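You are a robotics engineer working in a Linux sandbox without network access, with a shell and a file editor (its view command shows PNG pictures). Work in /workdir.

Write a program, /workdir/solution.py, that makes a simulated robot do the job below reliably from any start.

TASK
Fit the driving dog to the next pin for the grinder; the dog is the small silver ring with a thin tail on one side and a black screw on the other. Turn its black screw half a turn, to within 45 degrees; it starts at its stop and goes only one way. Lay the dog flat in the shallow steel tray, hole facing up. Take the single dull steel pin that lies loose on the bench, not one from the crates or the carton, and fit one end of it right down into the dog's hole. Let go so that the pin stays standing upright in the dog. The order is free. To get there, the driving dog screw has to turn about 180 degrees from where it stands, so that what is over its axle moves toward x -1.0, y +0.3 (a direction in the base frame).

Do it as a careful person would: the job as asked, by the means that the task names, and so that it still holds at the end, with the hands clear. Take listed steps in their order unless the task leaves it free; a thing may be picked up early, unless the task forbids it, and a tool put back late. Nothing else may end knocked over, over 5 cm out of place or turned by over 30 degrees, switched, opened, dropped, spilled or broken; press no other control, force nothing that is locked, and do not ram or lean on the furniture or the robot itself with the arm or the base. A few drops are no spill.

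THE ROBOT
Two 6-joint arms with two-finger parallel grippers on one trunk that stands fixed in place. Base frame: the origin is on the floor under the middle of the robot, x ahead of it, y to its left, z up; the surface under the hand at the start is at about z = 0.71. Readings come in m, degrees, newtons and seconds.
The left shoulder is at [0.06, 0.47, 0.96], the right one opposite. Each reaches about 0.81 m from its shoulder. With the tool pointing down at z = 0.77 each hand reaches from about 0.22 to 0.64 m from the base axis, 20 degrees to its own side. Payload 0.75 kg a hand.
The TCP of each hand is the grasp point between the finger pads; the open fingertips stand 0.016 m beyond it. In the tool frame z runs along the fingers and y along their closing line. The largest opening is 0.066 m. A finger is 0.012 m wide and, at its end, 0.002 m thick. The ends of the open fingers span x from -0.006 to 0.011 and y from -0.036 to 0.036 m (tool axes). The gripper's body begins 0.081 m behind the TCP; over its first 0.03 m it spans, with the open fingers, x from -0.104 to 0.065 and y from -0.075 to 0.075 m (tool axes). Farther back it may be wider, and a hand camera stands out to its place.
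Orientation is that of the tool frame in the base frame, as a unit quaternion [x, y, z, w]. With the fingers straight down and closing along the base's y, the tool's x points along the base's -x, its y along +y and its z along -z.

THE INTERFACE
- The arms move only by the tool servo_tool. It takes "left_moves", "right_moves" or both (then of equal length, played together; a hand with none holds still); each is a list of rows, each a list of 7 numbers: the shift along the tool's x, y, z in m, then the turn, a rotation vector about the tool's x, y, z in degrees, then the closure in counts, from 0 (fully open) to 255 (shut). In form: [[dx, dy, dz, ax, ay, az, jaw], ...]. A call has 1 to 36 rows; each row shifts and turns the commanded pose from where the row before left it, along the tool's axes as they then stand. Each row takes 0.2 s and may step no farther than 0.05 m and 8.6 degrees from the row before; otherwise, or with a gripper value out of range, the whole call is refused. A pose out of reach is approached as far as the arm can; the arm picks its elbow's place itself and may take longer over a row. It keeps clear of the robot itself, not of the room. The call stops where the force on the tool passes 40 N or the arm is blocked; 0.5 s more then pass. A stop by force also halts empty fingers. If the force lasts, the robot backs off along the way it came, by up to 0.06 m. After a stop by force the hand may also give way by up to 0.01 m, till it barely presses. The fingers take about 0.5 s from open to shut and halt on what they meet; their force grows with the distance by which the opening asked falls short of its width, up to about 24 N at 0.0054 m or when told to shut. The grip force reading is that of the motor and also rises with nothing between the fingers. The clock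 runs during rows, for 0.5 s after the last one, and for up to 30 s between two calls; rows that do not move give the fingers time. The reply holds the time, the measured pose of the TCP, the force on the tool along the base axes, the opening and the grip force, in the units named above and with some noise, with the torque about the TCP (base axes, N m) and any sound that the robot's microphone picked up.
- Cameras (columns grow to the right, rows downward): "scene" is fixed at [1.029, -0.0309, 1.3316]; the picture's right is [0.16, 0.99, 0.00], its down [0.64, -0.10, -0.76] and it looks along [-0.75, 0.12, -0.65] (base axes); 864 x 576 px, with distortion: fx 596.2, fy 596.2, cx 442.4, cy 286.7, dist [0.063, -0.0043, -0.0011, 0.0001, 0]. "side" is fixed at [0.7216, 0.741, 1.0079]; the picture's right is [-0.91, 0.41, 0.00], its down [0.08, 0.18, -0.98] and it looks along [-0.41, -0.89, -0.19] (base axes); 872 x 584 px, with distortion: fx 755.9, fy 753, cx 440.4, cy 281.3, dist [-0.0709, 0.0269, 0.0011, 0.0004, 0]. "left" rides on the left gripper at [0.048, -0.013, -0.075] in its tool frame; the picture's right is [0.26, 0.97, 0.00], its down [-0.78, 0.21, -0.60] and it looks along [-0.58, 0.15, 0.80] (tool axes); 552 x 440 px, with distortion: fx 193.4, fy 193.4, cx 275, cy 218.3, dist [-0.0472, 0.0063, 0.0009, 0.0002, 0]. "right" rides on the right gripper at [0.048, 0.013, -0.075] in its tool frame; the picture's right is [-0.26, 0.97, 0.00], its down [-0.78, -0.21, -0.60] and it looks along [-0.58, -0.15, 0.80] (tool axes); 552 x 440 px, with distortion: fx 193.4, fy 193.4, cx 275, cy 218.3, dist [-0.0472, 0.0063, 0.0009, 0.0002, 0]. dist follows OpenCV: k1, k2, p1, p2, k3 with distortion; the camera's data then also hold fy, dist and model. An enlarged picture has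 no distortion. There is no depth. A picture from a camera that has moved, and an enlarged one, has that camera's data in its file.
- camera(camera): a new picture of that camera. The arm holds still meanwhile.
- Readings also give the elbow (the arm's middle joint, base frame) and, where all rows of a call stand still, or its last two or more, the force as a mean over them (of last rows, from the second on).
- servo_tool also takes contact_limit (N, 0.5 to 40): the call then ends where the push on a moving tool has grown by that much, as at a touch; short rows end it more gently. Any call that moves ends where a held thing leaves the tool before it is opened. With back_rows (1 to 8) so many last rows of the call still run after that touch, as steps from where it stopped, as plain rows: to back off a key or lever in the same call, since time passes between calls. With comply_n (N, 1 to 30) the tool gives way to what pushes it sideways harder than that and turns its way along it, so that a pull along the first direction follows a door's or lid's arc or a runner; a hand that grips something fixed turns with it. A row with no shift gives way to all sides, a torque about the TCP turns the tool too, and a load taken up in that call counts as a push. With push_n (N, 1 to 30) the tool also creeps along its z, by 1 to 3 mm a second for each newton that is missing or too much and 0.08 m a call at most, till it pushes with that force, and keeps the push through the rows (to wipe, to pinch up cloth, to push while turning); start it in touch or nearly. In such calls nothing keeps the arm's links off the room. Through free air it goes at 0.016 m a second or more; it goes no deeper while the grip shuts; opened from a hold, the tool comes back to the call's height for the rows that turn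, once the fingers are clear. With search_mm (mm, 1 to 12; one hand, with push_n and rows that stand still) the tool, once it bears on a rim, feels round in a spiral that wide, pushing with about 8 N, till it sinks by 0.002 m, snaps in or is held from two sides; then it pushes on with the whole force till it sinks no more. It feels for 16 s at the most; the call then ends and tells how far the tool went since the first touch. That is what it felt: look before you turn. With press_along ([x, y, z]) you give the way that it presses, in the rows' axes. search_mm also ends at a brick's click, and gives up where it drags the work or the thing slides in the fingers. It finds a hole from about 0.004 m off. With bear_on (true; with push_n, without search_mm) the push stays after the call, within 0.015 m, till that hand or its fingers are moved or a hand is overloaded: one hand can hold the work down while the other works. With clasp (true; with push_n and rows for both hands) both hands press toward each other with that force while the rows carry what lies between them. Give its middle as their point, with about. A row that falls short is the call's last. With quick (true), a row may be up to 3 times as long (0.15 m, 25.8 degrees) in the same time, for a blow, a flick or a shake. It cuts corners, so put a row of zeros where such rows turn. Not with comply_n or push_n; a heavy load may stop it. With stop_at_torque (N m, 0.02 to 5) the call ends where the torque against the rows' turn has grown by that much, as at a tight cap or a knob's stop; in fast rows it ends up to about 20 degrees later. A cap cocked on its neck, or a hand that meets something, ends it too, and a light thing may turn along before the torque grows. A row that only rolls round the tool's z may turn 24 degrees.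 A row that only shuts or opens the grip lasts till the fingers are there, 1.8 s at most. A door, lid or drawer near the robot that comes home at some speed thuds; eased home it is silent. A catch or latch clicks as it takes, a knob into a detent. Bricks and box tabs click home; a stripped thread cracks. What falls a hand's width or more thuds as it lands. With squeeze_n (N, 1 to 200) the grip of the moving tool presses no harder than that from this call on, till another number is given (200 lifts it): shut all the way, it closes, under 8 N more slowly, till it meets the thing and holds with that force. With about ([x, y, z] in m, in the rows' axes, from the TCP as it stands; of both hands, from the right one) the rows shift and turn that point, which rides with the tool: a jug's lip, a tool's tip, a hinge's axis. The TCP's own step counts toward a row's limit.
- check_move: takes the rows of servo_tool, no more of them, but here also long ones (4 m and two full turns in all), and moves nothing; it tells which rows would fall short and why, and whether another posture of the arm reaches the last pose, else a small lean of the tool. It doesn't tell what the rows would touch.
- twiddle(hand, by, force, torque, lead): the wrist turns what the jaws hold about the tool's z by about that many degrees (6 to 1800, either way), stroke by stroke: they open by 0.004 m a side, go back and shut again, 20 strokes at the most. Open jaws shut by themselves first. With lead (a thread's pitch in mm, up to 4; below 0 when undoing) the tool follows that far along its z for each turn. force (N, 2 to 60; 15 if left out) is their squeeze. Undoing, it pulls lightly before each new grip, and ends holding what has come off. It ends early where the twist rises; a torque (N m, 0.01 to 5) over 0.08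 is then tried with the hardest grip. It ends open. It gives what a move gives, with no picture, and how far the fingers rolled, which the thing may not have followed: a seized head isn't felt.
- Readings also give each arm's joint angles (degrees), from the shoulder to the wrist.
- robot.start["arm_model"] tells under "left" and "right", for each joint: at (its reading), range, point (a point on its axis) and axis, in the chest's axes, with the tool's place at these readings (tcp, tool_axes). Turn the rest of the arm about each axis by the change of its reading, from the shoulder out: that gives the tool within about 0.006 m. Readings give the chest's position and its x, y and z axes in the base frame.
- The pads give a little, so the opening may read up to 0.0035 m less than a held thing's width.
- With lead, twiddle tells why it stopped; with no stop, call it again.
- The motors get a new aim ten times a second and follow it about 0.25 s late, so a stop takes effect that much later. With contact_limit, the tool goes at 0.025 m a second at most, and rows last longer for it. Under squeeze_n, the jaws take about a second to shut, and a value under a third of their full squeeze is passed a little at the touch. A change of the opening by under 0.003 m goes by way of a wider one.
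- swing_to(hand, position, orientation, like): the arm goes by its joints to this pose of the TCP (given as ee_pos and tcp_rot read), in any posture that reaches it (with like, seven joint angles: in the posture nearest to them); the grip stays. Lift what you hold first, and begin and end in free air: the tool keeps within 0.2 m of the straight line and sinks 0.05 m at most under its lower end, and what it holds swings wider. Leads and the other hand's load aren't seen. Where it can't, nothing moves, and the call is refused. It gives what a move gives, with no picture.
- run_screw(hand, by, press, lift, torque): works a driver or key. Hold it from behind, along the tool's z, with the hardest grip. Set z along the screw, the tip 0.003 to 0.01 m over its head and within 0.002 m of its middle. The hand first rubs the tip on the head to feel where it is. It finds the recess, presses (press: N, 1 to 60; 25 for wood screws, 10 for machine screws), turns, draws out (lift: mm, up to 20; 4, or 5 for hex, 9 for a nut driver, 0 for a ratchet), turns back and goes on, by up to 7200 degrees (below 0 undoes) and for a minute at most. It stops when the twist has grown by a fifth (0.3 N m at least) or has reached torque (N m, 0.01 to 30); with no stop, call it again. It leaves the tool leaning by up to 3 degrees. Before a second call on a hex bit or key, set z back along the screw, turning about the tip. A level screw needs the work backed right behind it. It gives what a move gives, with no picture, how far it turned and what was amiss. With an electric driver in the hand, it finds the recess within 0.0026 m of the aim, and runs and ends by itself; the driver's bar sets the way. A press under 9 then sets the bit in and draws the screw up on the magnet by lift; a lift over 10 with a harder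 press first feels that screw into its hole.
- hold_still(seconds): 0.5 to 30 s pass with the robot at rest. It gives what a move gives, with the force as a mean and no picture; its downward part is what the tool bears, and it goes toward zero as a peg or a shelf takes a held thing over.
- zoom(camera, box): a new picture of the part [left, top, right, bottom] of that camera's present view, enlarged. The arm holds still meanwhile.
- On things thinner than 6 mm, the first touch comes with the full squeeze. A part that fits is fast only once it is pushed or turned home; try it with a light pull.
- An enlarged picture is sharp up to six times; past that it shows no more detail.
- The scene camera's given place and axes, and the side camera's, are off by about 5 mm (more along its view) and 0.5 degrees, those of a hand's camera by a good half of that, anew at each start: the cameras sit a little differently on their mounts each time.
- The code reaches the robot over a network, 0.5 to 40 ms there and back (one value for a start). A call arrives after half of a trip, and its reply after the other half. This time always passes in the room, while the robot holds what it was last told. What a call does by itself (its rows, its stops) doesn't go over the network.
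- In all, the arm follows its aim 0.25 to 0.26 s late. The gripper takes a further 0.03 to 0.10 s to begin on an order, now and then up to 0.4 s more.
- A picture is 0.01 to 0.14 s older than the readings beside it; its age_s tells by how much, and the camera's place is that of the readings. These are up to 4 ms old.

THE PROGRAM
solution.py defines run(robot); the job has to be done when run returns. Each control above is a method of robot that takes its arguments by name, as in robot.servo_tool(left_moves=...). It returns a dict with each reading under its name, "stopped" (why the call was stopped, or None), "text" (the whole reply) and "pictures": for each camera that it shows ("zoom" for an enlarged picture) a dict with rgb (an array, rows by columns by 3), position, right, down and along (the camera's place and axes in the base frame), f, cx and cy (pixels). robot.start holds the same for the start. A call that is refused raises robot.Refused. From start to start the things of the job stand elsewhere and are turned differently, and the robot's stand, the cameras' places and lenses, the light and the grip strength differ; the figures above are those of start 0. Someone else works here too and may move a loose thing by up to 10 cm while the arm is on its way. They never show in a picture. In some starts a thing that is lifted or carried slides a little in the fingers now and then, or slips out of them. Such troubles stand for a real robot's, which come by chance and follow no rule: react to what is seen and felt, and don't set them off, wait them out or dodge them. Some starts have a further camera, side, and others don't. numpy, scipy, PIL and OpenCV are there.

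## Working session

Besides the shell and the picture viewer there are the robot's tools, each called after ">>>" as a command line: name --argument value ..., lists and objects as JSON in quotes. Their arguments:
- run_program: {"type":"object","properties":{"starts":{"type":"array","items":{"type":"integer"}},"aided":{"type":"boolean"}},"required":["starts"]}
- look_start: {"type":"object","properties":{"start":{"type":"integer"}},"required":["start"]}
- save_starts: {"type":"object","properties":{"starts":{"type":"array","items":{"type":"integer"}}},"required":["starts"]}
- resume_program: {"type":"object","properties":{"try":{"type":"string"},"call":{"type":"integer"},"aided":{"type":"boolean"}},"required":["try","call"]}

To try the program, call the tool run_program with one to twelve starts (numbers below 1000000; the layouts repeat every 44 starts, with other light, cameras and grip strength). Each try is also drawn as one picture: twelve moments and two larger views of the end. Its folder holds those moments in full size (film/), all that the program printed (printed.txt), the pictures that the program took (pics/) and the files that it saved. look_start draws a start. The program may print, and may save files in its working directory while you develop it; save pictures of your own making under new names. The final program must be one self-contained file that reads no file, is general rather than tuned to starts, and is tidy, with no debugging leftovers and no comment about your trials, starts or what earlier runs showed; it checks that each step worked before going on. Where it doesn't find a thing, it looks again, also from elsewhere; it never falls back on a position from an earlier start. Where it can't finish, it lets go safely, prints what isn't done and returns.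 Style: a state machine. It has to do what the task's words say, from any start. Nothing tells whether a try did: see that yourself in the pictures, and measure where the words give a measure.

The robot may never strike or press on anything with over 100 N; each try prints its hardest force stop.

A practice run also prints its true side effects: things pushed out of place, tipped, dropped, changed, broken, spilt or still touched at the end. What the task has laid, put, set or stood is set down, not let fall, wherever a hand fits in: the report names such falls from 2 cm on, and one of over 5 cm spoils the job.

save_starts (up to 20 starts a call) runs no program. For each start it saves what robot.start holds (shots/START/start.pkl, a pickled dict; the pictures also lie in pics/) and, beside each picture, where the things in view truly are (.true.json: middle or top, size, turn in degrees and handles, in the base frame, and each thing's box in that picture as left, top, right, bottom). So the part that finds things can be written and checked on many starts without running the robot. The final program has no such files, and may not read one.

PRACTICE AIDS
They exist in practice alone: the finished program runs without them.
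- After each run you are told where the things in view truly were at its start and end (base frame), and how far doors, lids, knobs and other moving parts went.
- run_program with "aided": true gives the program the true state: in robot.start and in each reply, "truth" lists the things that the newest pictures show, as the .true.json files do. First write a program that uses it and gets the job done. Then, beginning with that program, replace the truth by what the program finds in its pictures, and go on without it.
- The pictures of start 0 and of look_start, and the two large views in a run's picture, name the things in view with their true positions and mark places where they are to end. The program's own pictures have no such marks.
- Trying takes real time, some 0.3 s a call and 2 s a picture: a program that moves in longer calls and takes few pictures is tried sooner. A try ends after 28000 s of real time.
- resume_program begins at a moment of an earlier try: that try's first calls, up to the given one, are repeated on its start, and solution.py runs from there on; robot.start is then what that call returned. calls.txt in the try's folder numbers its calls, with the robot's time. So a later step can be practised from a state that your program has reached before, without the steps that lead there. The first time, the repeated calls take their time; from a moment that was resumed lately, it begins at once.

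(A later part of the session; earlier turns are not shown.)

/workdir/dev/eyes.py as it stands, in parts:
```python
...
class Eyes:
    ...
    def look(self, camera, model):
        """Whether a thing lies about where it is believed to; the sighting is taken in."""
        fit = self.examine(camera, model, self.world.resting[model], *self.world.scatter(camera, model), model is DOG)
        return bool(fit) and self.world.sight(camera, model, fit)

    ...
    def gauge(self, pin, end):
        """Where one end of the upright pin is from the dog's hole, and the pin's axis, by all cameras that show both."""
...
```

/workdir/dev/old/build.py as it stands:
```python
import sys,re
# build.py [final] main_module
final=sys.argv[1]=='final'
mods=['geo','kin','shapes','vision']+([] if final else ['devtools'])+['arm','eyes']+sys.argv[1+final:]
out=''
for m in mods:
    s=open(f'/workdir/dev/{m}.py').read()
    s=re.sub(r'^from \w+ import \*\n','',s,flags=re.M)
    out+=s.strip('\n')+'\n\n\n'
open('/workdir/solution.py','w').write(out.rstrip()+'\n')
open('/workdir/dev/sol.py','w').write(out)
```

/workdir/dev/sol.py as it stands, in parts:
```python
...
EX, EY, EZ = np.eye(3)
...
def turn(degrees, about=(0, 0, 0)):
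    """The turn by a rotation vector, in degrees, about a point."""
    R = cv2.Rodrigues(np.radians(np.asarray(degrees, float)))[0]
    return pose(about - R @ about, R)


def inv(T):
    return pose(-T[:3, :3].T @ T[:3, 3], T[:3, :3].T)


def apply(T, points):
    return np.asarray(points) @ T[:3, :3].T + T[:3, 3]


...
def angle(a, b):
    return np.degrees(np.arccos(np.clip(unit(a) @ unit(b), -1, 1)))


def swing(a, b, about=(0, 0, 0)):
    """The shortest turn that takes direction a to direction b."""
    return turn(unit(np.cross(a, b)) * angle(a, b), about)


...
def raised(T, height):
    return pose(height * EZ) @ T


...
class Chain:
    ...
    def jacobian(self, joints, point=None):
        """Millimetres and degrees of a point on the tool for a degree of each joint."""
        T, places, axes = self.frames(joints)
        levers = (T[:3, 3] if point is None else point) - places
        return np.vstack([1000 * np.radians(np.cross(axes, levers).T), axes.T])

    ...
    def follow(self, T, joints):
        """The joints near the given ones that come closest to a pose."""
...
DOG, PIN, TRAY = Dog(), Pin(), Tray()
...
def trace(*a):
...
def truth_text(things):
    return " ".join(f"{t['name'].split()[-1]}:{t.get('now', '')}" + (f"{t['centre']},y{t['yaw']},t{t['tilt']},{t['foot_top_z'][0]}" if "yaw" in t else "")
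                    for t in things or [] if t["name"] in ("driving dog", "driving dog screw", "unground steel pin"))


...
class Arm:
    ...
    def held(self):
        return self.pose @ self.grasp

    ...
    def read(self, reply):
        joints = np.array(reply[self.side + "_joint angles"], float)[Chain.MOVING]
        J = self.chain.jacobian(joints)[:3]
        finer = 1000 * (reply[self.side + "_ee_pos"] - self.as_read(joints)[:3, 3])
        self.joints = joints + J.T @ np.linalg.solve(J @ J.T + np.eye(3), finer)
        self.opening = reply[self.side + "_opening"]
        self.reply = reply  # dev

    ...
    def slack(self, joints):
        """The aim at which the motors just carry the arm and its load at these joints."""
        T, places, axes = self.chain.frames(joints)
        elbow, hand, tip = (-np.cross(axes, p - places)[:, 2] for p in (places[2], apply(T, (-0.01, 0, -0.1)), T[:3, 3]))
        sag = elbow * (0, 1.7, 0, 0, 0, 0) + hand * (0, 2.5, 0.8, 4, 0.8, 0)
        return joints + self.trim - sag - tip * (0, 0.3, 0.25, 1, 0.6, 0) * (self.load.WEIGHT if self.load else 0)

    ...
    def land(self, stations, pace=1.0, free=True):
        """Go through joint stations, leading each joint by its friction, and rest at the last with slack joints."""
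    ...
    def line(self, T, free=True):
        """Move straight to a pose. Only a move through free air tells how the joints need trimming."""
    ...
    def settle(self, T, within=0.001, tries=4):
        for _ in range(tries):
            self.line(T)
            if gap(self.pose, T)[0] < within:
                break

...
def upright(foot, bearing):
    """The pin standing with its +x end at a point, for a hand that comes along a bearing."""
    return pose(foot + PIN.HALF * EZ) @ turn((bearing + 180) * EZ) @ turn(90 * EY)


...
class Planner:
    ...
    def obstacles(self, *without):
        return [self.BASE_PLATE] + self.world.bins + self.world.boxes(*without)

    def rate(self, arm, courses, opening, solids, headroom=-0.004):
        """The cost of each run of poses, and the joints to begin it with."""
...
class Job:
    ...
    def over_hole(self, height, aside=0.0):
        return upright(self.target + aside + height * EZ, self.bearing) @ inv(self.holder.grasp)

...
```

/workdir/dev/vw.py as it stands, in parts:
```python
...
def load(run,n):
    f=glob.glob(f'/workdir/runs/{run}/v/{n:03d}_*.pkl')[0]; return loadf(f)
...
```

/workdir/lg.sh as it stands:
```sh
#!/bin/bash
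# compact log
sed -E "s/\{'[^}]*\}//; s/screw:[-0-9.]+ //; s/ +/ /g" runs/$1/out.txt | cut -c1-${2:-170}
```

```bash
cd /workdir; r=$(ls runs | tail -1); echo $r; cat runs/$r/printed.txt | tail; ./lg.sh $r 200 | grep -E "^#|gauge"
```

```text
027_start40
# u [0.72 0.69 0. ]
 gauge [-0.95 -1.41 15.91] expected [ 1.1 -0.05 14.61] residuals [ 0.1 -0.82 0.2 0.45] lean [1.84 0.82] [-0. -0.]
 gauge [ 0.17 -0.05 13.21] expected [ 2.73 1.38 12.55] residuals [ 0.07 -0.46 0.14 0.33] lean [-0.65 -0.07] [-0. -0.]
# aimed [481.74 -64.43 724.85]
# A hover [-0.88 4.76 2.82] lean 0.3 dog:[0.46, -0.074, 0.721],y21.0,t0,0.714 pin:[0.472, -0.066, 0.807],y168.0,t90,0.732
# A 4 [ 0.53 4.2 -1.01] lean 0.3 dog:[0.46, -0.074, 0.721],y21.0,t0,0.714 pin:[0.473, -0.065, 0.803],y139.0,t90,0.728
# A 4 [ 0.45 4.07 -0.94] lean 0.2 dog:[0.46, -0.074, 0.721],y21.0,t0,0.714 pin:[0.474, -0.065, 0.803],y148.0,t90,0.728
# A 6 [ 0.5 7.21 -0.63] lean 0.1 dog:[0.46, -0.074, 0.721],y21.0,t0,0.714 pin:[0.471, -0.063, 0.803],y156.0,t90,0.728
# A 8 [ 0.6 7.42 -0.56] lean 0.2 dog:[0.46, -0.074, 0.721],y21.0,t0,0.714 pin:[0.471, -0.063, 0.803],y-179.0,t90,0.728
# A 10 [ 0.36 9.4 -0.81] lean 0.1 dog:[0.46, -0.074, 0.721],y21.0,t0,0.714 pin:[0.47, -0.061, 0.803],y158.0,t90,0.728
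 gauge [ 0.08 0.35 11.31] expected [ 1.66 1.42 10.6 ] residuals [ 0.08 -0.5 0.15 0.34] lean [0.29 0.04] [-0. -0.]
# aimed [480.76 -64.79 724.8 ]
# B hover 12 0.0 [-2.52 0.49 6.08] lean 12.0 dog:[0.46, -0.074, 0.721],y21.0,t0,0.714 pin:[0.484, -0.059, 0.809],y-138.0,t78,0.734
# B -3.0 -1.5 12 [-3.35 0.48 -1.22] lean 12.1 dog:[0.46, -0.074, 0.721],y21.0,t0,0.714 pin:[0.484, -0.06, 0.801],y-137.0,t78,0.727
# B -1.5 -2.5 12 [-1.4 0.82 -1.72] lean 12.1 dog:[0.46, -0.074, 0.721],y21.0,t0,0.714 pin:[0.485, -0.058, 0.801],y-138.0,t78,0.726
# B 0.0 -3.5 12 [-0.02 1.33 -3.21] lean 11.9 dog:[0.459, -0.074, 0.721],y21.0,t0,0.714 pin:[0.486, -0.057, 0.799],y-138.0,t78,0.725
# B 1.0 -4.5 12 [ 1.05 1.74 -3.8 ] lean 12.0 dog:[0.46, -0.073, 0.721],y21.0,t0,0.714 pin:[0.486, -0.056, 0.799],y-138.0,t78,0.724
# B 1.0 -4.5 6 [ 2.1 -0.54 -4.31] lean 6.0 dog:[0.461, -0.072, 0.721],y21.0,t0,0.714 pin:[0.483, -0.062, 0.8],y-139.0,t84,0.724
# B 0.0 -4.0 0 [ 1.45 -0.13 -2.63] lean 0.2 dog:[0.461, -0.072, 0.721],y21.0,t0,0.714 pin:[0.476, -0.068, 0.801],y121.0,t90,0.726
 gauge [-1.35 -1.19 11.75] expected [ 1.17 0.76 10.77] residuals [ 0.07 -0.45 0.14 0.33] lean [0.09 0.03] [-0. -0.]
# aimed [481.7 -63.91 724.53]
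# B hover 12 1.5 [-3.26 1.26 4.94] lean 12.0 dog:[0.46, -0.073, 0.721],y21.0,t0,0.714 pin:[0.484, -0.058, 0.807],y-136.0,t78,0.733
# B -3.0 -1.5 12 [-1.84 1.12 -0.39] lean 11.9 dog:[0.46, -0.073, 0.721],y21.0,t0,0.714 pin:[0.486, -0.057, 0.802],y-138.0,t78,0.727
# B -1.5 -2.5 12 [-0.3 2.02 -1.17] lean 11.7 dog:[0.46, -0.073, 0.721],y21.0,t0,0.714 pin:[0.486, -0.056, 0.801],y-137.0,t78,0.727
# B 0.0 -3.5 12 [ 0.85 1.7 -2.17] lean 11.9 dog:[0.46, -0.072, 0.721],y21.0,t0,0.714 pin:[0.487, -0.055, 0.8],y-138.0,t78,0.725
# B 1.0 -4.5 12 [ 1.82 1.15 -2.88] lean 11.8 dog:[0.46, -0.072, 0.721],y21.0,t0,0.714 pin:[0.488, -0.054, 0.799],y-137.0,t78,0.725
# B 1.0 -4.5 6 [ 2.11 4. -4.04] lean 5.9 dog:[0.46, -0.07, 0.721],y21.0,t0,0.714 pin:[0.481, -0.058, 0.799],y-140.0,t84,0.724
# B 0.0 -4.0 0 [ 0.99 2.54 -3.43] lean 0.1 dog:[0.46, -0.07, 0.721],y21.0,t0,0.714 pin:[0.475, -0.065, 0.8],y173.0,t90,0.725
 gauge [ 1.17 -0.88 12.03] expected [ 2.6 3.26 11.02] residuals [ 0.12 -0.98 0.25 0.53] lean [ 0.7 -0.08] [-0. -0.]
# aimed [480.62 -61.73 724.5 ]
# B hover 12 -1.5 [-2.46 -1.57 5.82] lean 11.9 dog:[0.459, -0.071, 0.721],y21.0,t0,0.714 pin:[0.485, -0.057, 0.808],y-135.0,t78,0.733
# B -3.0 -1.5 12 [-1.86 -1.6 0.01] lean 11.8 dog:[0.459, -0.071, 0.721],y21.0,t0,0.714 pin:[0.485, -0.057, 0.802],y-135.0,t78,0.728
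# B -1.5 -2.5 12 [-0.2 -1.06 -0.18] lean 11.8 dog:[0.459, -0.071, 0.721],y21.0,t0,0.714 pin:[0.486, -0.055, 0.802],y-135.0,t79,0.728
# B 0.0 -3.5 12 [ 1.69 -1.71 -0.11] lean 11.6 dog:[0.46, -0.07, 0.721],y21.0,t0,0.714 pin:[0.487, -0.055, 0.802],y-134.0,t79,0.728
# B 1.0 -4.5 12 [ 1.79 -1.07 -2.8 ] lean 11.9 dog:[0.46, -0.07, 0.721],y21.0,t0,0.714 pin:[0.487, -0.054, 0.8],y-135.0,t78,0.725
# B 1.0 -4.5 6 [ 3.04 -0.27 -2.77] lean 5.8 dog:[0.462, -0.07, 0.721],y20.0,t0,0.714 pin:[0.482, -0.058, 0.8],y-134.0,t84,0.725
# B 0.0 -4.0 0 [ 2.15 -1.62 -1.79] lean 0.2 dog:[0.462, -0.07, 0.721],y20.0,t0,0.714 pin:[0.476, -0.065, 0.801],y20.0,t90,0.726
 gauge [-3.08 -0.63 11.75] expected [ 0.62 4.03 10.34] residuals [ 0.06 -0.36 0.12 0.3 ] lean [-0.12 0.03] [-0. -0.]
 gauge [-0.15 0.5 13.91] expected [ 3.39 4.95 12.26] residuals [ 0.01 -0.03 0.01 0.07] lean [ 0.12 -0.12] [-0. -0.]
# aimed [482.73 -61.41 723.86]
# B hover 20 -2.0 [-2.76 -2.38 5.04] lean 20.0 dog:[0.461, -0.071, 0.721],y20.0,t0,0.714 pin:[0.495, -0.05, 0.804],y-135.0,t70,0.732
# B -3.0 -1.5 20 [-2.32 -1.26 -0.27] lean 19.9 dog:[0.461, -0.071, 0.721],y20.0,t0,0.714 pin:[0.494, -0.049, 0.799],y-136.0,t70,0.726
# B -1.5 -2.5 20 [-0.73 -2.08 -0.02] lean 19.7 dog:[0.462, -0.071, 0.721],y20.0,t0,0.714 pin:[0.496, -0.049, 0.799],y-136.0,t70,0.726
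# B 0.0 -3.5 20 [ 0.5 -1.09 -2.25] lean 19.9 dog:[0.463, -0.071, 0.721],y20.0,t0,0.714 pin:[0.496, -0.047, 0.797],y-136.0,t70,0.724
# B 1.0 -4.5 20 [ 2.07 -2.12 -2.32] lean 19.7 dog:[0.464, -0.07, 0.721],y20.0,t0,0.714 pin:[0.498, -0.046, 0.797],y-135.0,t70,0.724
# B 1.0 -4.5 10 [ 3.19 -1.35 -3.43] lean 9.7 dog:[0.465, -0.069, 0.721],y20.0,t0,0.714 pin:[0.489, -0.055, 0.799],y-135.0,t80,0.724
# B 0.0 -4.0 0 [ 1.25 -1.8 -1.89] lean 0.1 dog:[0.465, -0.071, 0.721],y20.0,t0,0.714 pin:[0.479, -0.065, 0.801],y-11.0,t90,0.726
```

```bash
cd /workdir/dev; cat > exp5.py <<'E'
def experiment(job, state):
    arm = job.holder
    def tip(): return apply(arm.held, PIN.HALF * EX)
    def aimed():
        for _ in range(4):
            arm.settle(job.over_hole(0.013), 0.002)
            (place, axis), t = job.eyes.gauge(arm.held, PIN.HALF), tip()
            job.target = t - place
            arm.grasp = inv(arm.pose) @ swing(arm.held[:3, 0], axis, t) @ arm.held
            if np.linalg.norm(place[:2]) < 0.004 and place[2] > 0.008 and angle(axis, -EZ) < 1.5:
                break
    def up():
        arm.line(raised(arm.pose, job.depth + 0.012)); job.eyes.look(arm.partner.side, DOG)
    job.eyes.look(arm.side, DOG); job.target = job.world.hole
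    rng = np.random.default_rng(1)
    for rel in (0, 90, 180, 270, 0, 180):
        u = turn((job.bearing + rel) * EZ)[:3, 0]; v = np.cross(EZ, u)
        def now(): return "(%.1f %.1f %.1f)" % tuple(np.array([u, v, EZ]) @ (1000 * (tip() - t0)))
        def at(foot, tilt): return turn(tilt * v, foot) @ upright(foot, job.bearing) @ inv(arm.grasp)
        aimed(); t0 = job.target
        if np.isinf(job.planner.rate(arm, np.array([[at(t0, 0), at(t0 - 0.005 * EZ, 14)]]), PIN.WIDTH, job.planner.obstacles(PIN, DOG))[0][0]):
            trace("# skip", rel); continue
        a = rng.uniform(0, 7); e = 0.0012 * np.array([np.cos(a), np.sin(a), 0])
        aim = t0 + e
        tail = -job.world.resting[DOG][:3, 0]
        arm.settle(at(aim - 0.003 * u + 0.006 * EZ, 14)); log = [now()]
        for ahead, aside, depth in np.array([(-3, 0, 1.5), (-1.5, 0.7, 2.5), (-0.3, -0.7, 3.5), (1, 0, 4.5)]) / 1000:
            arm.line(at(aim + ahead * u + aside * v - depth * EZ, 14), free=False); log.append(now())
        log.append("|")
        for tilt in (7, 0):
            arm.line(at(aim - 0.005 * EZ, tilt), free=False); log.append(now())
        log.append("|")
        for step in range(12):
            before = job.depth
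            if before > 0.0135: break
            way = 0.002 * tail - 0.0025 * EZ if before < 0.007 else -0.004 * EZ
            arm.line(at(tip() + way, 0), free=False); log.append(now())
        trace("# rel", rel, "e", 1000 * np.array([e @ u, e @ v]), "tail", np.array([tail @ u, tail @ v]), *log, truth_text(arm.reply.get("truth"))[12:])
        job.target = tip() * (1, 1, 0) + job.target[2] * EZ
        up()
E
python3 build.py exp=exp5 ck=/workdir/runs/026_start40/ck/0114_ENTER.pkl
```

```text
(no output)
```

>>> resume_program --try "026_start40" --call 114 --aided true

```text
start 40: the program ran to its end; ended at 344 s after 90 calls; force stops 0; side effects: blank is still touched; picture: runs/028_start40/film.png
truly, at the start (base frame, m): driving dog screw middle [0.273, -0.061, 0.717], turned to 0.0 degrees (shut 0.0, open 450.0); driving dog middle [0.23, -0.048, 0.717], turned -16.0 degrees; steel tray top [0.494, -0.067, 0.713], turned 6.0 degrees; unground steel pin middle [0.375, -0.222, 0.716], turned 180.0 degrees; driving dog bore top [0.246, -0.053, 0.71], turned -36.0 degrees; red reject bin middle [0.58, -0.44, 0.772], turned -90.0 degrees; steel tray middle [0.494, -0.067, 0.722], turned 6.0 degrees; index card middle [0.69, -0.21, 0.711], turned -90.0 degrees; rubber stamp middle [0.7, -0.07, 0.749], turned 90.0 degrees; ink pad middle [0.77, -0.37, 0.718], turned 180.0 degrees
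truly, at the end (base frame, m): driving dog screw middle [0.496, -0.048, 0.721], turned to 178.6 degrees (shut 0.0, open 450.0); driving dog middle [0.454, -0.064, 0.721], turned 21.0 degrees; steel tray top [0.494, -0.067, 0.713], turned 5.0 degrees; unground steel pin middle [0.469, -0.058, 0.813], turned -66.0 degrees; driving dog bore top [0.469, -0.058, 0.714], turned 1.0 degrees; screw tip middle [0.478, -0.055, 0.721], slid to 0.0005 (shut 0.0, open 0.001); steel tray middle [0.494, -0.067, 0.722], turned 5.0 degrees; rubber stamp middle [0.7, -0.07, 0.749], turned 90.0 degrees; index card middle [0.69, -0.21, 0.711], turned -90.0 degrees; paint brush middle [0.81, -0.18, 0.718], turned -92.0 degrees; red reject bin middle [0.58, -0.44, 0.772], turned -90.0 degrees; ink pad middle [0.77, -0.37, 0.718], turned 180.0 degrees
truly, parts that move: driving dog screw turns from 0 (shut) to 450 (open) degrees: 0 at the start, 0 to 178.6 on the way, 178.6 at the end; screw tip slides from 0 (shut) to 1 (open) mm: 0.5 at the start, 0.5 to 0.5 on the way, 0.5 at the end
```

```bash
cd /workdir; r=$(ls runs | tail -1); echo $r; cat runs/$r/printed.txt | tail; ./lg.sh $r 600 | grep -E "^#"; cd dev; python3 build.py exp=exp5 ck=/workdir/runs/026_start9/ck/0120_ENTER.pkl
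```

```text
028_start40
# skip 0
# rel 90 e [0.38 1.14] tail [0.39 0.92] (-2.2 1.3 5.6) (-2.8 1.1 -0.3) (-2.4 1.7 -2.5) (-0.4 -0.3 -2.2) (0.5 0.0 -2.3) | (0.4 -1.4 -2.9) (0.4 0.3 -4.3) | (1.8 -0.8 -3.2) (2.1 -0.2 -4.1) (2.5 -0.2 -4.1) (2.6 -0.1 -4.1) (3.5 -0.3 -3.8) (3.8 -0.3 -3.9) (3.8 -0.2 -3.8) (5.5 -0.2 -3.9) (6.0 -0.2 -3.9) (5.9 -0.2 -3.9) (6.8 -0.3 -3.8) (7.0 -0.3 -3.8) dog:[0.456, -0.07, 0.721],y22.0,t0,0.714 pin:[0.47, -0.063, 0.799],y22.0,t91,0.724
# skip 180
# rel 270 e [0.46 1.11] tail [-0.39 -0.92] (-2.3 1.4 6.9) (-4.0 0.8 -0.3) (-1.0 2.0 -0.5) (-0.7 2.9 -0.2) (1.3 1.4 -2.7) | (0.1 3.5 -2.3) (0.1 1.2 -5.3) | (-0.3 1.0 -5.1) (-1.8 -0.6 -6.7) (-2.5 -1.4 -6.7) (-4.2 -1.4 -6.7) (-6.6 -3.1 -8.5) (-6.0 -3.1 -10.5) (-6.0 -3.3 -14.0) dog:[0.449, -0.068, 0.721],y21.0,t0,0.714 pin:[0.464, -0.062, 0.789],y5.0,t90,0.714
# skip 0
# rel 180 e [-1.16 -0.29] tail [ 0.92 -0.39] (-4.5 0.1 5.9) (-4.4 -1.0 -0.1) (-4.0 -0.4 -0.4) (-4.1 -0.7 -0.5) (-2.7 -0.9 -1.2) | (-2.4 0.3 -1.3) (1.1 -0.3 -7.7) | (-1.0 -0.4 -7.1) (-2.0 -0.3 -8.1) (-2.9 -0.2 -8.2) (-4.3 -0.5 -8.2) (-5.4 -0.2 -8.4) (-6.5 -0.3 -8.3) (-8.4 -0.5 -7.4) (-6.9 -0.0 -11.9) (-7.4 -0.6 -14.0) dog:[0.454, -0.063, 0.721],y20.0,t0,0.714 pin:[0.469, -0.057, 0.79],y-11.0,t90,0.715
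```

>>> resume_program --try "026_start9" --call 120 --aided true

```text
start 9: the program ran to its end; ended at 357 s after 89 calls; force stops 0; side effects: blank is still touched; picture: runs/029_start9/film.png
truly, at the start (base frame, m): driving dog screw middle [0.402, 0.004, 0.717], turned to 0.0 degrees (shut 0.0, open 450.0); driving dog middle [0.443, 0.021, 0.717], turned -157.0 degrees; steel tray top [0.642, 0.212, 0.713], turned -136.0 degrees; unground steel pin middle [0.593, -0.116, 0.716], turned -75.0 degrees; driving dog bore top [0.428, 0.015, 0.71], turned -177.0 degrees; steel tray middle [0.642, 0.212, 0.722], turned -136.0 degrees; tool drawer middle [0.612, 0.046, 0.607], slid to 0.0 (shut 0.0, open 0.3); supplies drawer middle [0.259, 0.399, 0.607], slid to 0.0 (shut 0.0, open 0.3); rubber stamp middle [0.792, 0.339, 0.749], turned 135.0 degrees
truly, at the end (base frame, m): driving dog screw middle [0.647, 0.162, 0.721], turned to 181.7 degrees (shut 0.0, open 450.0); driving dog middle [0.646, 0.207, 0.721], turned -89.0 degrees; steel tray top [0.642, 0.212, 0.713], turned -136.0 degrees; unground steel pin middle [0.647, 0.19, 0.818], turned -6.0 degrees; driving dog bore top [0.647, 0.19, 0.714], turned -109.0 degrees; steel tray middle [0.642, 0.212, 0.722], turned -136.0 degrees; rubber stamp middle [0.792, 0.339, 0.749], turned 135.0 degrees; tool drawer middle [0.612, 0.046, 0.607], slid to 0.0 (shut 0.0, open 0.3); index card middle [0.884, 0.233, 0.711], turned -45.0 degrees; paint brush middle [0.948, 0.339, 0.718], turned -47.0 degrees; red reject bin middle [0.969, -0.007, 0.772], turned -45.0 degrees; ink pad middle [1.053, 0.177, 0.718], turned -135.0 degrees; comparator arm middle [0.771, 0.601, 0.867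], turned to 100.0 degrees (shut 0.0, open 100.0)
truly, parts that move: driving dog screw turns from 0 (shut) to 450 (open) degrees: 0 at the start, 0 to 181.7 on the way, 181.7 at the end; tool drawer slides from 0 (shut) to 300 (open) mm: 0 at the start, 0 to 0 on the way, 0 at the end; supplies drawer slides from 0 (shut) to 300 (open) mm: 0 at the start, 0 to 0 on the way, 0 at the end; comparator arm turns from 0 (shut) to 100 (open) degrees: 100 at the start, 100 to 100 on the way, 100 at the end; screw tip slides from 0 (shut) to 1 (open) mm: 0.5 at the start, 0.5 to 0.5 on the way, 0.5 at the end
```

```bash
cd /workdir; r=$(ls runs | tail -1); echo $r; cat runs/$r/printed.txt | tail; ./lg.sh $r 600 | grep -E "^#"
```

```text
029_start9
# skip 0
# rel 90 e [-0.95 0.74] tail [0.89 0.46] (-3.4 0.4 6.0) (-4.4 1.2 -0.5) (-2.2 0.9 -0.8) (-0.7 1.4 -3.4) (-0.4 0.8 -3.5) | (-1.1 0.1 -4.3) (0.0 0.5 -5.0) | (1.2 1.5 -6.8) (2.2 2.7 -8.9) (2.5 2.7 -12.4) (2.4 2.7 -14.0) dog:[0.615, 0.206, 0.721],y-89.0,t0,0.714 pin:[0.615, 0.19, 0.79],y16.0,t90,0.715
# rel 180 e [-0.8 -0.89] tail [ 0.47 -0.88] (-4.3 -0.2 6.7) (-4.8 -1.8 1.2) (-4.1 -0.0 0.2) (-3.4 -0.7 -0.2) (-2.0 -0.8 -0.9) | (-4.1 -0.4 -0.3) (-1.6 -1.5 -4.2) | (-1.7 -2.3 -4.2) (-1.7 -2.5 -4.1) (-1.9 -3.8 -4.0) (-1.9 -4.9 -4.1) (-2.0 -4.9 -4.2) (-2.0 -6.0 -4.2) (-2.5 -6.8 -4.0) (-2.8 -8.1 -4.1) (-3.0 -8.4 -4.1) (-4.1 -9.2 -4.1) (-4.1 -10.5 -4.2) (-4.7 -10.7 -4.2) dog:[0.621, 0.214, 0.721],y-88.0,t0,0.714 pin:[0.622, 0.199, 0.799],y-75.0,t90,0.724
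# rel 270 e [-1.19 0.11] tail [-0.88 -0.47] (-3.8 -0.6 5.0) (-4.3 0.8 -0.8) (-2.5 1.6 -0.3) (-2.3 -0.2 -1.7) (-0.3 -0.6 -4.5) | (-1.8 -0.9 -8.1) (-1.4 -0.5 -7.3) | (-1.0 2.6 -8.3) (-1.4 5.8 -8.4) (-2.0 9.1 -8.2) (-2.3 11.5 -8.5) (-2.5 13.0 -8.2) (-2.4 15.1 -8.1) (-2.8 17.3 -8.3) (-3.2 19.3 -8.4) (-3.4 22.0 -8.3) (-3.9 24.0 -8.3) (-4.2 26.3 -8.2) (-5.0 28.3 -8.1) dog:[0.647, 0.206, 0.721],y-89.0,t0,0.714 pin:[0.647, 0.19, 0.796],y161.0,t90,0.721
# skip 0
# skip 180
```

```bash
cd /workdir/dev; python3 - <<'E'
s=open('exp5.py').read()
a=s.index("        for step in range(12):"); b=s.index("        job.target = tip() * (1, 1, 0)")
s=s[:a]+'''        trace("# rel", rel, "e", 1000 * np.array([e @ u, e @ v]), "tail", np.array([tail @ u, tail @ v]), *log)
        for again in range(4):
            log = []
            home = tip() * (1, 1, 0) + job.target[2] * EZ
            def go(toward, depth):
                arm.line(at(home + toward * tail - depth * EZ, 0), free=False); log.append(now())
            if again:
                go(0, 0.003); go(-0.0015, 0.003); go(-0.0015, 0.005); log.append("|")
            for step in range(6):
                before = job.depth
                if before > 0.0133: break
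                if (tip() - home) @ tail > -0.0005:
                    go(-0.0015, before - 0.0005)
                go(0.0005, before - 0.0007)
                go(0.0025, before + 0.004)
                while job.depth > before + 0.001 and job.depth < 0.0133:
                    before = job.depth
                    go(0.0035, before + 0.004)
                log.append(";")
            trace("#   ", *log, truth_text(arm.reply.get("truth"))[-5:])
'''+s[b:]
s=s.replace("(0, 90, 180, 270, 0, 180)","(90, 270)")
open('exp5.py','w').write(s)
E
python3 build.py exp=exp5 ck=/workdir/runs/026_start40/ck/0114_ENTER.pkl
```

```text
(no output)
```

>>> resume_program --try "026_start40" --call 114 --aided true

```text
start 40: the program ran to its end; ended at 421 s after 145 calls; force stops 0; side effects: blank is still touched; picture: runs/030_start40/film.png
truly, at the start (base frame, m): driving dog screw middle [0.273, -0.061, 0.717], turned to 0.0 degrees (shut 0.0, open 450.0); driving dog middle [0.23, -0.048, 0.717], turned -16.0 degrees; steel tray top [0.494, -0.067, 0.713], turned 6.0 degrees; unground steel pin middle [0.375, -0.222, 0.716], turned 180.0 degrees; driving dog bore top [0.246, -0.053, 0.71], turned -36.0 degrees; red reject bin middle [0.58, -0.44, 0.772], turned -90.0 degrees; steel tray middle [0.494, -0.067, 0.722], turned 6.0 degrees; index card middle [0.69, -0.21, 0.711], turned -90.0 degrees; rubber stamp middle [0.7, -0.07, 0.749], turned 90.0 degrees; ink pad middle [0.77, -0.37, 0.718], turned 180.0 degrees
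truly, at the end (base frame, m): driving dog screw middle [0.485, -0.052, 0.721], turned to 178.6 degrees (shut 0.0, open 450.0); driving dog middle [0.443, -0.067, 0.721], turned 20.0 degrees; steel tray top [0.494, -0.067, 0.713], turned 5.0 degrees; unground steel pin middle [0.458, -0.062, 0.812], turned 47.0 degrees; driving dog bore top [0.459, -0.062, 0.714], turned 0.0 degrees; screw tip middle [0.468, -0.058, 0.721], slid to 0.0005 (shut 0.0, open 0.001); steel tray middle [0.494, -0.067, 0.722], turned 5.0 degrees; rubber stamp middle [0.7, -0.07, 0.749], turned 90.0 degrees; index card middle [0.69, -0.21, 0.711], turned -90.0 degrees; paint brush middle [0.81, -0.18, 0.718], turned -92.0 degrees; red reject bin middle [0.58, -0.44, 0.772], turned -90.0 degrees; ink pad middle [0.77, -0.37, 0.718], turned 180.0 degrees
truly, parts that move: driving dog screw turns from 0 (shut) to 450 (open) degrees: 0 at the start, 0 to 178.6 on the way, 178.6 at the end; screw tip slides from 0 (shut) to 1 (open) mm: 0.5 at the start, 0.5 to 0.5 on the way, 0.5 at the end
```

```bash
cd /workdir; r=$(ls runs | tail -1); echo $r; cat runs/$r/printed.txt | tail; ./lg.sh $r 600 | grep -E "^#"; cd dev; python3 build.py exp=exp5 ck=/workdir/runs/026_start9/ck/0120_ENTER.pkl
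```

```text
030_start40
# rel 90 e [0.38 1.14] tail [0.39 0.92] (-1.5 1.3 5.6) (-2.0 1.4 -0.4) (-1.1 1.9 -2.1) (-0.1 0.2 -2.4) (1.1 -0.4 -2.0) | (1.3 -1.5 -3.1) (1.6 0.3 -5.1) |
# (1.1 -1.4 -4.2) (1.3 0.4 -4.9) (2.1 1.9 -9.3) (2.9 2.9 -13.0) (3.3 2.2 -14.0) ; 0.714
# (2.4 2.2 -5.8) (2.0 1.0 -4.2) (3.7 0.6 -4.0) | (3.5 2.0 -4.2) (4.5 1.6 -3.9) ; (3.5 0.5 -3.4) (3.8 1.4 -3.4) (4.7 1.0 -4.0) ; (4.0 2.5 -4.1) (4.8 1.3 -4.2) ; (2.4 0.8 -3.4) (3.9 0.8 -2.9) (3.4 1.4 -4.0) ; (2.8 3.1 -3.7) (5.6 4.8 -7.9) (4.7 2.8 -7.2) ; (4.1 1.4 -7.2) (4.6 3.4 -8.0) (4.4 1.8 -7.4) ; 0.721
# (4.0 4.0 -7.2) (5.2 1.8 -5.3) (4.6 1.2 -4.7) | (4.6 1.2 -4.8) (4.6 1.9 -4.9) (5.4 2.7 -6.3) (5.4 3.8 -9.0) (7.3 4.8 -11.9) (6.8 4.6 -14.3) ; 0.714
# (8.2 4.7 -5.1) (7.2 5.4 -5.7) (5.8 4.9 -6.8) | (6.6 4.0 -6.8) (6.4 3.3 -5.5) (7.1 5.0 -9.2) (8.9 6.8 -12.0) (8.9 6.9 -13.9) ; 0.714
# rel 270 e [0.46 1.11] tail [-0.39 -0.92] (-3.0 0.8 6.5) (-2.7 1.9 0.3) (-2.3 3.0 0.3) (1.0 2.9 0.3) (0.8 1.9 -2.4) | (1.2 3.7 -1.9) (0.0 1.5 -4.6) |
# (1.5 1.0 -5.7) (-0.1 1.1 -4.7) (-2.3 0.0 -7.2) (-1.6 0.8 -6.7) ; (-1.1 2.2 -6.6) (-0.5 0.9 -6.9) (-2.1 1.0 -7.5) ; (-0.3 0.6 -8.7) (0.2 0.8 -8.1) (-0.4 0.4 -9.3) (-1.3 0.1 -11.0) (-0.6 -0.5 -12.7) (-1.5 0.3 -13.6) ; 0.714
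# (-1.2 -0.3 -6.6) (-2.1 0.2 -6.2) (-2.2 2.4 -4.2) | (-1.8 -1.2 -5.4) (-1.4 1.1 -3.7) ; (-2.3 -0.5 -4.8) (-2.6 1.4 -3.5) ; (-1.3 -1.1 -5.3) (-3.0 -1.5 -7.1) (-2.9 -0.2 -6.7) ; (-2.7 1.0 -6.7) (-1.3 1.2 -5.8) (-3.5 -0.8 -8.9) (-3.8 -0.6 -10.2) (-3.9 -2.1 -12.7) (-4.0 -1.6 -13.5) ; 0.714
# (-4.3 -2.3 -4.9) (-5.5 -1.6 -4.7) (-5.3 -0.2 -3.3) | (-4.7 -2.3 -3.3) (-4.7 -1.7 -3.3) ; (-3.8 -1.0 -3.2) (-4.3 -1.5 -2.6) (-4.9 -2.4 -3.4) ; (-5.3 -1.4 -3.6) (-5.7 -1.4 -2.6) (-6.2 -1.7 -3.4) ; (-5.6 -0.8 -3.3) (-5.9 -0.8 -2.9) (-6.5 -0.1 -2.6) ; (-4.8 -0.2 -3.0) (-4.5 -1.5 -3.0) (-5.7 -2.1 -3.7) (-5.9 -2.3 -3.7) ; (-5.3 -0.9 -3.5) (-5.7 -0.7 -2.8) (-5.8 -1.0 -3.4) ; 0.724
# (-7.5 -3.3 -6.1) (-6.1 -1.2 -4.5) (-6.3 0.1 -3.6) | (-5.9 0.3 -2.9) (-7.0 -1.0 -3.7) ; (-7.0 -0.4 -3.1) (-6.9 -1.0 -3.1) (-6.7 -0.5 -3.5) ; (-7.5 -0.2 -3.4) (-6.3 -1.1 -3.0) (-7.4 -0.1 -3.6) ; (-7.2 0.0 -3.4) (-7.2 0.3 -2.7) (-7.7 -0.5 -3.6) ; (-6.7 1.3 -2.3) (-6.0 -0.0 -2.5) (-7.6 -0.5 -3.5) ; (-5.2 -0.2 -3.4) (-7.2 -1.3 -3.6) (-7.1 -0.4 -3.8) ; 0.724
```

>>> resume_program --try "026_start9" --call 120 --aided true

```text
start 9: the program ran to its end; ended at 439 s after 142 calls; force stops 0; side effects: blank is still touched; picture: runs/031_start9/film.png
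truly, at the start (base frame, m): driving dog screw middle [0.402, 0.004, 0.717], turned to 0.0 degrees (shut 0.0, open 450.0); driving dog middle [0.443, 0.021, 0.717], turned -157.0 degrees; steel tray top [0.642, 0.212, 0.713], turned -136.0 degrees; unground steel pin middle [0.593, -0.116, 0.716], turned -75.0 degrees; driving dog bore top [0.428, 0.015, 0.71], turned -177.0 degrees; steel tray middle [0.642, 0.212, 0.722], turned -136.0 degrees; tool drawer middle [0.612, 0.046, 0.607], slid to 0.0 (shut 0.0, open 0.3); supplies drawer middle [0.259, 0.399, 0.607], slid to 0.0 (shut 0.0, open 0.3); rubber stamp middle [0.792, 0.339, 0.749], turned 135.0 degrees
truly, at the end (base frame, m): driving dog screw middle [0.628, 0.17, 0.721], turned to 181.7 degrees (shut 0.0, open 450.0); driving dog middle [0.619, 0.214, 0.721], turned -79.0 degrees; steel tray top [0.642, 0.212, 0.713], turned -136.0 degrees; unground steel pin middle [0.632, 0.206, 0.81], turned -145.0 degrees; driving dog bore top [0.622, 0.197, 0.714], turned -99.0 degrees; screw tip middle [0.624, 0.188, 0.721], slid to 0.0005 (shut 0.0, open 0.001); steel tray middle [0.642, 0.212, 0.722], turned -136.0 degrees; rubber stamp middle [0.792, 0.339, 0.749], turned 135.0 degrees; tool drawer middle [0.612, 0.046, 0.607], slid to 0.0 (shut 0.0, open 0.3); index card middle [0.884, 0.233, 0.711], turned -45.0 degrees; paint brush middle [0.948, 0.339, 0.718], turned -47.0 degrees; red reject bin middle [0.969, -0.007, 0.772], turned -45.0 degrees; comparator arm middle [0.771, 0.601, 0.867], turned to 100.0 degrees (shut 0.0, open 100.0); ink pad middle [1.053, 0.177, 0.718], turned -135.0 degrees
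truly, parts that move: driving dog screw turns from 0 (shut) to 450 (open) degrees: 0 at the start, 0 to 181.7 on the way, 181.7 at the end; tool drawer slides from 0 (shut) to 300 (open) mm: 0 at the start, 0 to 0 on the way, 0 at the end; supplies drawer slides from 0 (shut) to 300 (open) mm: 0 at the start, 0 to 0 on the way, 0 at the end; screw tip slides from 0 (shut) to 1 (open) mm: 0.5 at the start, 0.5 to 0.5 on the way, 0.5 at the end; comparator arm turns from 0 (shut) to 100 (open) degrees: 100 at the start, 100 to 100 on the way, 100 at the end
```

```bash
cd /workdir; r=$(ls runs | tail -1); echo $r; cat runs/$r/printed.txt | tail; ./lg.sh $r 600 | grep -E "^#"
```

```text
031_start9
# rel 90 e [-0.95 0.74] tail [0.89 0.46] (-3.2 0.5 5.5) (-2.4 0.1 0.7) (-2.9 0.6 -0.2) (-0.7 1.3 -3.3) (-0.0 -0.2 -2.5) | (-0.2 -0.4 -3.6) (0.1 0.8 -6.7) |
# (-0.2 0.6 -6.5) (0.1 0.3 -5.7) (1.6 1.0 -8.8) (3.3 1.0 -8.7) ; (-1.4 -0.3 -8.4) (1.2 1.7 -9.5) (1.5 1.0 -10.9) (3.6 2.1 -13.8) ; 0.714
# (3.8 3.0 -8.5) (3.5 3.0 -8.0) (2.8 1.8 -6.2) | (4.4 3.4 -7.6) (7.3 2.8 -9.3) (6.7 3.3 -12.1) (7.0 2.9 -14.0) ; 0.714
# (7.2 4.2 -8.8) (6.4 2.8 -7.3) (5.8 3.8 -7.8) | (7.3 3.3 -7.4) (9.3 4.1 -11.8) (9.9 3.1 -13.9) ; 0.714
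# (9.4 4.9 -8.1) (9.3 3.4 -6.6) (9.2 2.3 -5.0) | (10.2 2.9 -5.7) (11.9 3.9 -9.3) (11.9 4.7 -13.3) (13.6 1.1 -13.9) ; 0.714
# rel 270 e [-0.89 0.8 ] tail [-0.79 -0.61] (-4.1 1.2 6.5) (-4.1 1.5 0.5) (-4.4 2.6 0.5) (-3.4 1.7 0.3) (-2.3 2.3 0.1) | (-2.2 3.4 -0.2) (-2.4 4.3 -0.4) |
# (-0.2 5.5 0.1) (-4.9 4.8 -0.1) (-5.1 4.0 -0.5) ; (-1.4 4.7 -0.1) (-4.5 4.2 -0.1) (-4.3 5.3 -0.3) ; (-2.4 5.4 -0.1) (-3.5 4.3 -0.2) (-5.3 4.2 -0.5) ; (-1.8 6.3 1.3) (-3.5 4.7 -0.3) (-4.1 5.7 -0.4) ; (-2.8 5.9 -0.3) (-3.8 5.2 -0.5) (-4.4 6.0 -0.2) ; (-2.6 5.8 -0.0) (-3.1 4.4 -0.2) (-5.5 4.9 -0.1) ; 0.728
# (-5.8 6.8 -0.4) (-5.7 7.0 -0.4) (-4.4 8.0 -0.4) | (-5.8 5.8 -0.2) (-7.1 6.3 -0.4) ; (-6.3 6.6 -0.2) (-6.8 5.4 -0.2) (-7.9 5.6 -0.5) ; (-5.3 7.0 0.6) (-6.6 5.3 -0.4) (-7.1 6.0 -0.5) ; (-4.8 6.3 -0.3) (-6.6 5.1 -0.5) (-7.7 6.3 -0.5) ; (-4.3 7.0 0.2) (-6.3 5.5 -0.1) (-7.4 6.4 -0.4) ; (-6.0 6.0 -0.2) (-5.8 6.1 0.2) (-7.4 6.2 -0.4) ; 0.728
# (-8.6 8.5 -0.2) (-7.7 8.5 -0.2) (-7.9 9.7 -0.3) | (-8.0 6.9 -0.0) (-11.0 7.6 -0.4) ; (-8.5 8.8 0.2) (-7.9 7.5 0.2) (-11.7 7.0 -0.4) ; (-7.0 7.4 -0.2) (-8.4 6.7 -0.2) (-9.9 7.5 -0.2) ; (-8.6 8.1 0.1) (-7.8 7.1 -0.5) (-9.5 7.5 -0.2) ; (-8.2 7.3 -0.3) (-7.6 7.3 0.0) (-8.7 7.8 -0.4) ; (-5.9 8.2 0.0) (-7.6 6.9 -0.2) (-9.0 7.6 -0.3) ; 0.728
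# (-9.5 10.0 -0.1) (-9.7 10.1 -0.2) (-9.6 10.7 -0.3) | (-9.5 8.0 0.0) (-11.2 8.4 -0.5) ; (-9.4 8.6 -0.2) (-9.9 8.2 0.1) (-12.3 9.0 -0.3) ; (-10.0 9.0 -0.4) (-10.4 8.3 0.3) (-11.2 8.8 -0.3) ; (-9.4 10.2 0.5) (-9.6 7.7 -0.4) (-11.3 7.8 -0.4) ; (-8.9 8.9 0.1) (-11.3 8.0 -0.2) (-11.5 7.9 -0.3) ; (-9.7 8.2 -0.3) (-10.2 7.1 -0.3) (-12.1 7.3 -0.3) ; 0.728
```

```bash
cd /workdir/dev; python3 - <<'E'
s=open('exp5.py').read()
a=s.index("            if again:"); b=s.index('            trace("#   "')
s=s[:a]+'''            if again:
                go(0, 0.001); go(0, 0.002); go(-0.0025, 0.002); go(-0.0025, 0.005); log.append("|")
            for step in range(12):
                before = job.depth
                if before > 0.0133: break
                home = tip() * (1, 1, 0) + job.target[2] * EZ
                go(0.001, before + 0.004)
                if job.depth < before + 0.001:
                    J = arm.chain.jacobian(arm.joints, tip())[:3]
                    lead = np.array([0.3, 0.3, 0.25, 1, 0.6, 1]) * np.degrees(J.T @ (5 * (0.6 * tail - EZ))) / 1000
                    arm.play([arm.slack(arm.joints) + lead] * 10); log.append("P" + now())
'''+s[b:]
s=s.replace("(90, 270)","(90,)").replace("again in range(4)","again in range(6)")
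s=s.replace("    def tip():",'''    LOG = []
    call = arm.play
    def play(stations, pace=1.0):
        call(stations, pace)
        LOG.append((arm.aim, arm.joints, arm.slack(arm.joints), arm.chain.jacobian(arm.joints), arm.reply[arm.side + "_wrist_force"], arm.reply[arm.side + "_torque"]))
        _pickle.dump(LOG, open("log.pkl", "wb"))
    arm.play = play
    def tip():''')
s+='''    arm.line(raised(arm.pose, 0.02))
    for k in range(24):
        arm.play([arm.slack(arm.joints) + arm.LEAD * rng.choice([-1.1, 1.1], 6)] * 2)
'''
open('exp6.py','w').write(s)
E
python3 build.py exp=exp6 ck=/workdir/runs/026_start40/ck/0114_ENTER.pkl
```

```text
(no output)
```

>>> resume_program --try "026_start40" --call 114 --aided true

```text
start 40: the program ran to its end; ended at 538 s after 188 calls; force stops 0; side effects: blank is still touched; picture: runs/032_start40/film.png
truly, at the start (base frame, m): driving dog screw middle [0.273, -0.061, 0.717], turned to 0.0 degrees (shut 0.0, open 450.0); driving dog middle [0.23, -0.048, 0.717], turned -16.0 degrees; steel tray top [0.494, -0.067, 0.713], turned 6.0 degrees; unground steel pin middle [0.375, -0.222, 0.716], turned 180.0 degrees; driving dog bore top [0.246, -0.053, 0.71], turned -36.0 degrees; red reject bin middle [0.58, -0.44, 0.772], turned -90.0 degrees; steel tray middle [0.494, -0.067, 0.722], turned 6.0 degrees; index card middle [0.69, -0.21, 0.711], turned -90.0 degrees; rubber stamp middle [0.7, -0.07, 0.749], turned 90.0 degrees; ink pad middle [0.77, -0.37, 0.718], turned 180.0 degrees
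truly, at the end (base frame, m): driving dog screw middle [0.479, -0.004, 0.721], turned to 178.6 degrees (shut 0.0, open 450.0); driving dog middle [0.436, -0.017, 0.721], turned 16.0 degrees; steel tray top [0.487, -0.055, 0.713], turned 4.0 degrees; unground steel pin middle [0.438, -0.002, 0.841], turned 87.0 degrees; driving dog bore top [0.452, -0.012, 0.714], turned -4.0 degrees; screw tip middle [0.461, -0.009, 0.721], slid to 0.0005 (shut 0.0, open 0.001); steel tray middle [0.487, -0.055, 0.722], turned 4.0 degrees; rubber stamp middle [0.7, -0.07, 0.749], turned 90.0 degrees; index card middle [0.69, -0.21, 0.711], turned -90.0 degrees; paint brush middle [0.81, -0.18, 0.718], turned -92.0 degrees
truly, parts that move: driving dog screw turns from 0 (shut) to 450 (open) degrees: 0 at the start, 0 to 178.6 on the way, 178.6 at the end; screw tip slides from 0 (shut) to 1 (open) mm: 0.5 at the start, 0.5 to 0.5 on the way, 0.5 at the end; comparator arm turns from 0 (shut) to 100 (open) degrees: 100 at the start, 100 to 100 on the way, 100 at the end
```

```bash
cd /workdir; r=$(ls runs | tail -1); echo $r; cat runs/$r/printed.txt | tail; ./lg.sh $r 600 | grep -E "^#"; python3 - $r <<'E'
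import pickle,sys,numpy as np
np.set_printoptions(precision=2,suppress=True)
L=pickle.load(open(f'/workdir/runs/{sys.argv[1]}/log.pkl','rb'))[-24:]
lead=np.array([l[0]-l[2] for l in L]);tau=np.array([np.degrees(l[3][:3].T@np.array(l[4]))/1000+l[3][3:].T@np.array(l[5]) for l in L])
for j in range(6):
    p=np.polyfit(lead[:,j],tau[:,j],1);print(j,p,'deg/Nm %.2f'%(-1/p[0]),np.corrcoef(lead[:,j],tau[:,j])[0,1],lead[:,j].std())
E
```

```text
032_start40
# rel 90 e [0.38 1.14] tail [0.39 0.92] (-2.5 1.9 5.6) (-2.8 0.5 -0.6) (-1.2 0.8 -1.0) (-0.3 0.3 -2.8) (0.3 0.4 -2.7) | (1.3 -0.6 -4.0) (0.6 -1.3 -3.5) |
# (0.4 -2.2 -3.3) P(1.7 -0.6 -4.7) (1.6 -1.9 -4.8) P(2.2 -1.8 -4.8) (2.9 -3.2 -4.8) P(3.2 -2.9 -4.9) (3.9 -4.7 -4.9) P(4.2 -4.5 -4.9) (5.4 -5.5 -4.7) P(5.4 -5.2 -4.7) (6.8 -5.8 -5.1) P(7.0 -5.4 -5.1) (7.6 -6.8 -4.9) P(7.8 -6.6 -4.8) (8.3 -7.1 -4.8) P(8.9 -7.3 -4.7) (10.0 -8.7 -5.1) P(10.4 -8.7 -5.0) (10.6 -10.0 -4.9) P(12.0 -9.9 -4.9) (11.7 -10.7 -4.7) P(12.0 -10.4 -4.8) (12.7 -11.3 -4.7) P(13.0 -11.1 -4.7) 0.724
# (13.2 -11.0 -2.6) (13.2 -10.7 -3.0) (14.3 -13.7 -2.3) (12.7 -14.3 -3.8) | (12.8 -13.6 -7.3) (14.0 -15.0 -7.9) P(16.0 -11.2 -11.2) (17.1 -12.0 -12.6) (17.4 -11.9 -14.9) 0.714
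# (17.3 -12.5 -2.7) (18.0 -12.2 -2.9) (18.1 -12.8 -2.8) (17.4 -15.0 -4.0) | (17.8 -16.3 -4.0) P(18.6 -15.4 -4.7) (19.5 -16.4 -4.9) P(19.7 -16.3 -4.8) (20.9 -17.1 -4.9) P(21.6 -16.9 -5.0) (22.1 -18.1 -4.7) P(22.5 -17.8 -4.7) (22.6 -18.3 -4.8) P(23.1 -18.1 -4.8) (23.2 -18.8 -4.5) P(23.8 -18.2 -4.8) (24.6 -18.8 -4.8) P(25.0 -18.4 -4.9) (25.6 -18.9 -4.9) P(25.6 -18.7 -4.9) (26.3 -19.7 -4.7) P(26.6 -19.1 -4.9) (28.3 -19.6 -4.8) P(28.9 -18.8 -4.7) (30.7 -19.4 -4.3) P(30.9 -18.6 -4.7) (31.7 -19.1 -4.3) P(32.3 -18.4 -5.0) 0.724
# (33.1 -17.6 -3.4) (32.7 -17.5 -3.4) (33.3 -19.6 -1.8) (33.4 -19.8 -5.0) | (34.9 -21.6 -5.0) P(35.4 -21.2 -5.1) (36.6 -23.5 -3.5) P(37.1 -21.8 -4.7) (37.3 -21.9 -4.7) P(37.5 -21.6 -4.8) (38.3 -22.6 -4.6) P(38.9 -21.6 -4.8) (39.4 -22.6 -4.2) P(40.4 -21.7 -4.8) (41.1 -21.9 -4.6) P(41.6 -21.4 -4.6) (41.7 -21.8 -4.5) P(42.6 -21.1 -4.7) (42.6 -21.5 -4.4) P(43.2 -20.9 -4.5) (43.8 -21.2 -4.6) P(44.3 -20.8 -4.8) (45.0 -21.1 -4.9) P(45.1 -20.9 -4.9) (45.3 -21.0 -4.8) P(45.5 -20.6 -4.9) (45.2 -21.3 -4.4) P(45.8 -20.4 -4.8) 0.724
# (46.3 -19.0 -4.0) (46.1 -19.3 -3.4) (46.3 -20.8 -2.6) (45.4 -22.3 -4.0) | (46.3 -22.3 -4.5) P(46.6 -22.0 -4.5) (46.4 -22.8 -4.2) P(47.0 -22.0 -4.9) (47.0 -22.1 -4.8) P(47.3 -21.8 -4.9) (47.3 -22.0 -4.8) P(47.8 -21.6 -4.5) (47.6 -21.8 -4.4) P(48.5 -21.0 -4.7) (49.2 -21.7 -4.4) P(49.5 -20.8 -4.8) (49.4 -21.1 -4.6) P(49.8 -20.6 -4.9) (49.8 -20.8 -4.8) P(50.2 -20.3 -4.9) (50.3 -21.1 -4.3) P(51.1 -20.1 -4.9) (51.3 -20.4 -4.8) P(51.4 -19.9 -4.9) (51.4 -20.4 -4.8) P(51.6 -20.5 -4.4) (51.6 -20.5 -4.5) P(51.9 -20.3 -4.5) 0.724
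# (52.7 -19.0 -3.7) (52.3 -20.5 -2.0) (51.3 -20.8 -2.4) (51.6 -22.0 -3.5) | (51.4 -22.8 -4.7) (51.9 -23.0 -4.7) P(52.1 -22.8 -4.7) (53.0 -23.1 -5.0) P(53.7 -22.8 -5.0) (54.0 -22.8 -4.4) P(54.4 -22.4 -4.6) (54.4 -23.0 -4.6) P(54.6 -22.8 -4.6) (54.6 -23.1 -4.6) P(55.2 -22.7 -4.8) (55.7 -23.0 -4.5) P(56.3 -22.7 -4.7) (56.7 -22.9 -4.5) P(56.9 -22.6 -4.7) (56.9 -22.9 -4.6) P(57.0 -22.3 -4.8) (56.9 -22.5 -4.6) P(57.2 -22.1 -4.8) (57.3 -22.5 -4.7) P(57.5 -22.1 -4.8) (57.5 -22.2 -4.7) P(57.6 -21.9 -4.8) 0.724
0 [-2.85 -0.09] deg/Nm 0.35 -0.6781390162152353 0.12998312874470105
1 [-3.13  2.47] deg/Nm 0.32 -0.9845275091649658 1.1835105067894163
2 [-5.89  0.36] deg/Nm 0.17 -0.9156395160771619 0.3164887229804442
3 [0.05 0.02] deg/Nm -18.86 0.21370417304247205 0.4168077449068592
4 [-0.83  0.54] deg/Nm 1.21 -0.20426069608827133 0.2320375495026576
5 [-0.05 -0.01] deg/Nm 22.14 -0.2781920548904916 0.35480663748019153
```

```bash
cd /workdir/dev; python3 - <<'E'
s=open('exp5.py').read()
a=s.index("            if again:"); b=s.index('            trace("#   "')
s=s[:a]+'''            def glide(*path):
                joints, stations = arm.joints, []
                for toward, depth in path:
                    joints = arm.chain.follow(at(home + (toward * tail - depth * EZ) / 1000, 0), joints); stations.append(joints)
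                arm.land(stations, free=False); log.append("G" + now())
            for step in range(4):
                go(-0.003, 0.002)
                if job.depth > 0.003: go(-0.003, 0.002)
                x, d = 1000 * (tip() - home) @ tail, 1000 * job.depth
                glide(*[(x + k, d + 0.15 * k + 0.17 * k * k) for k in range(1, 9)])
                before = 0.004
                while job.depth > before + 0.001 and job.depth < 0.0133:
                    before = job.depth
                    go((tip() - home) @ tail + 0.001, before + 0.004)
                log.append(";")
                if job.depth > 0.0133 or job.depth < 0.001: break
'''+s[b:]
s=s.replace("(90, 270)","(90,)").replace("again in range(4)","again in range(6)")
s=s.replace("            home = tip() * (1, 1, 0) + job.target[2] * EZ\n","            home = t0\n")
s=s.replace('''[-5:])
''','''[-5:])
            if job.depth < 0.001: break
''')
open('exp7.py','w').write(s)
E
python3 build.py exp=exp7 ck=/workdir/runs/026_start40/ck/0114_ENTER.pkl
```

```text
(no output)
```

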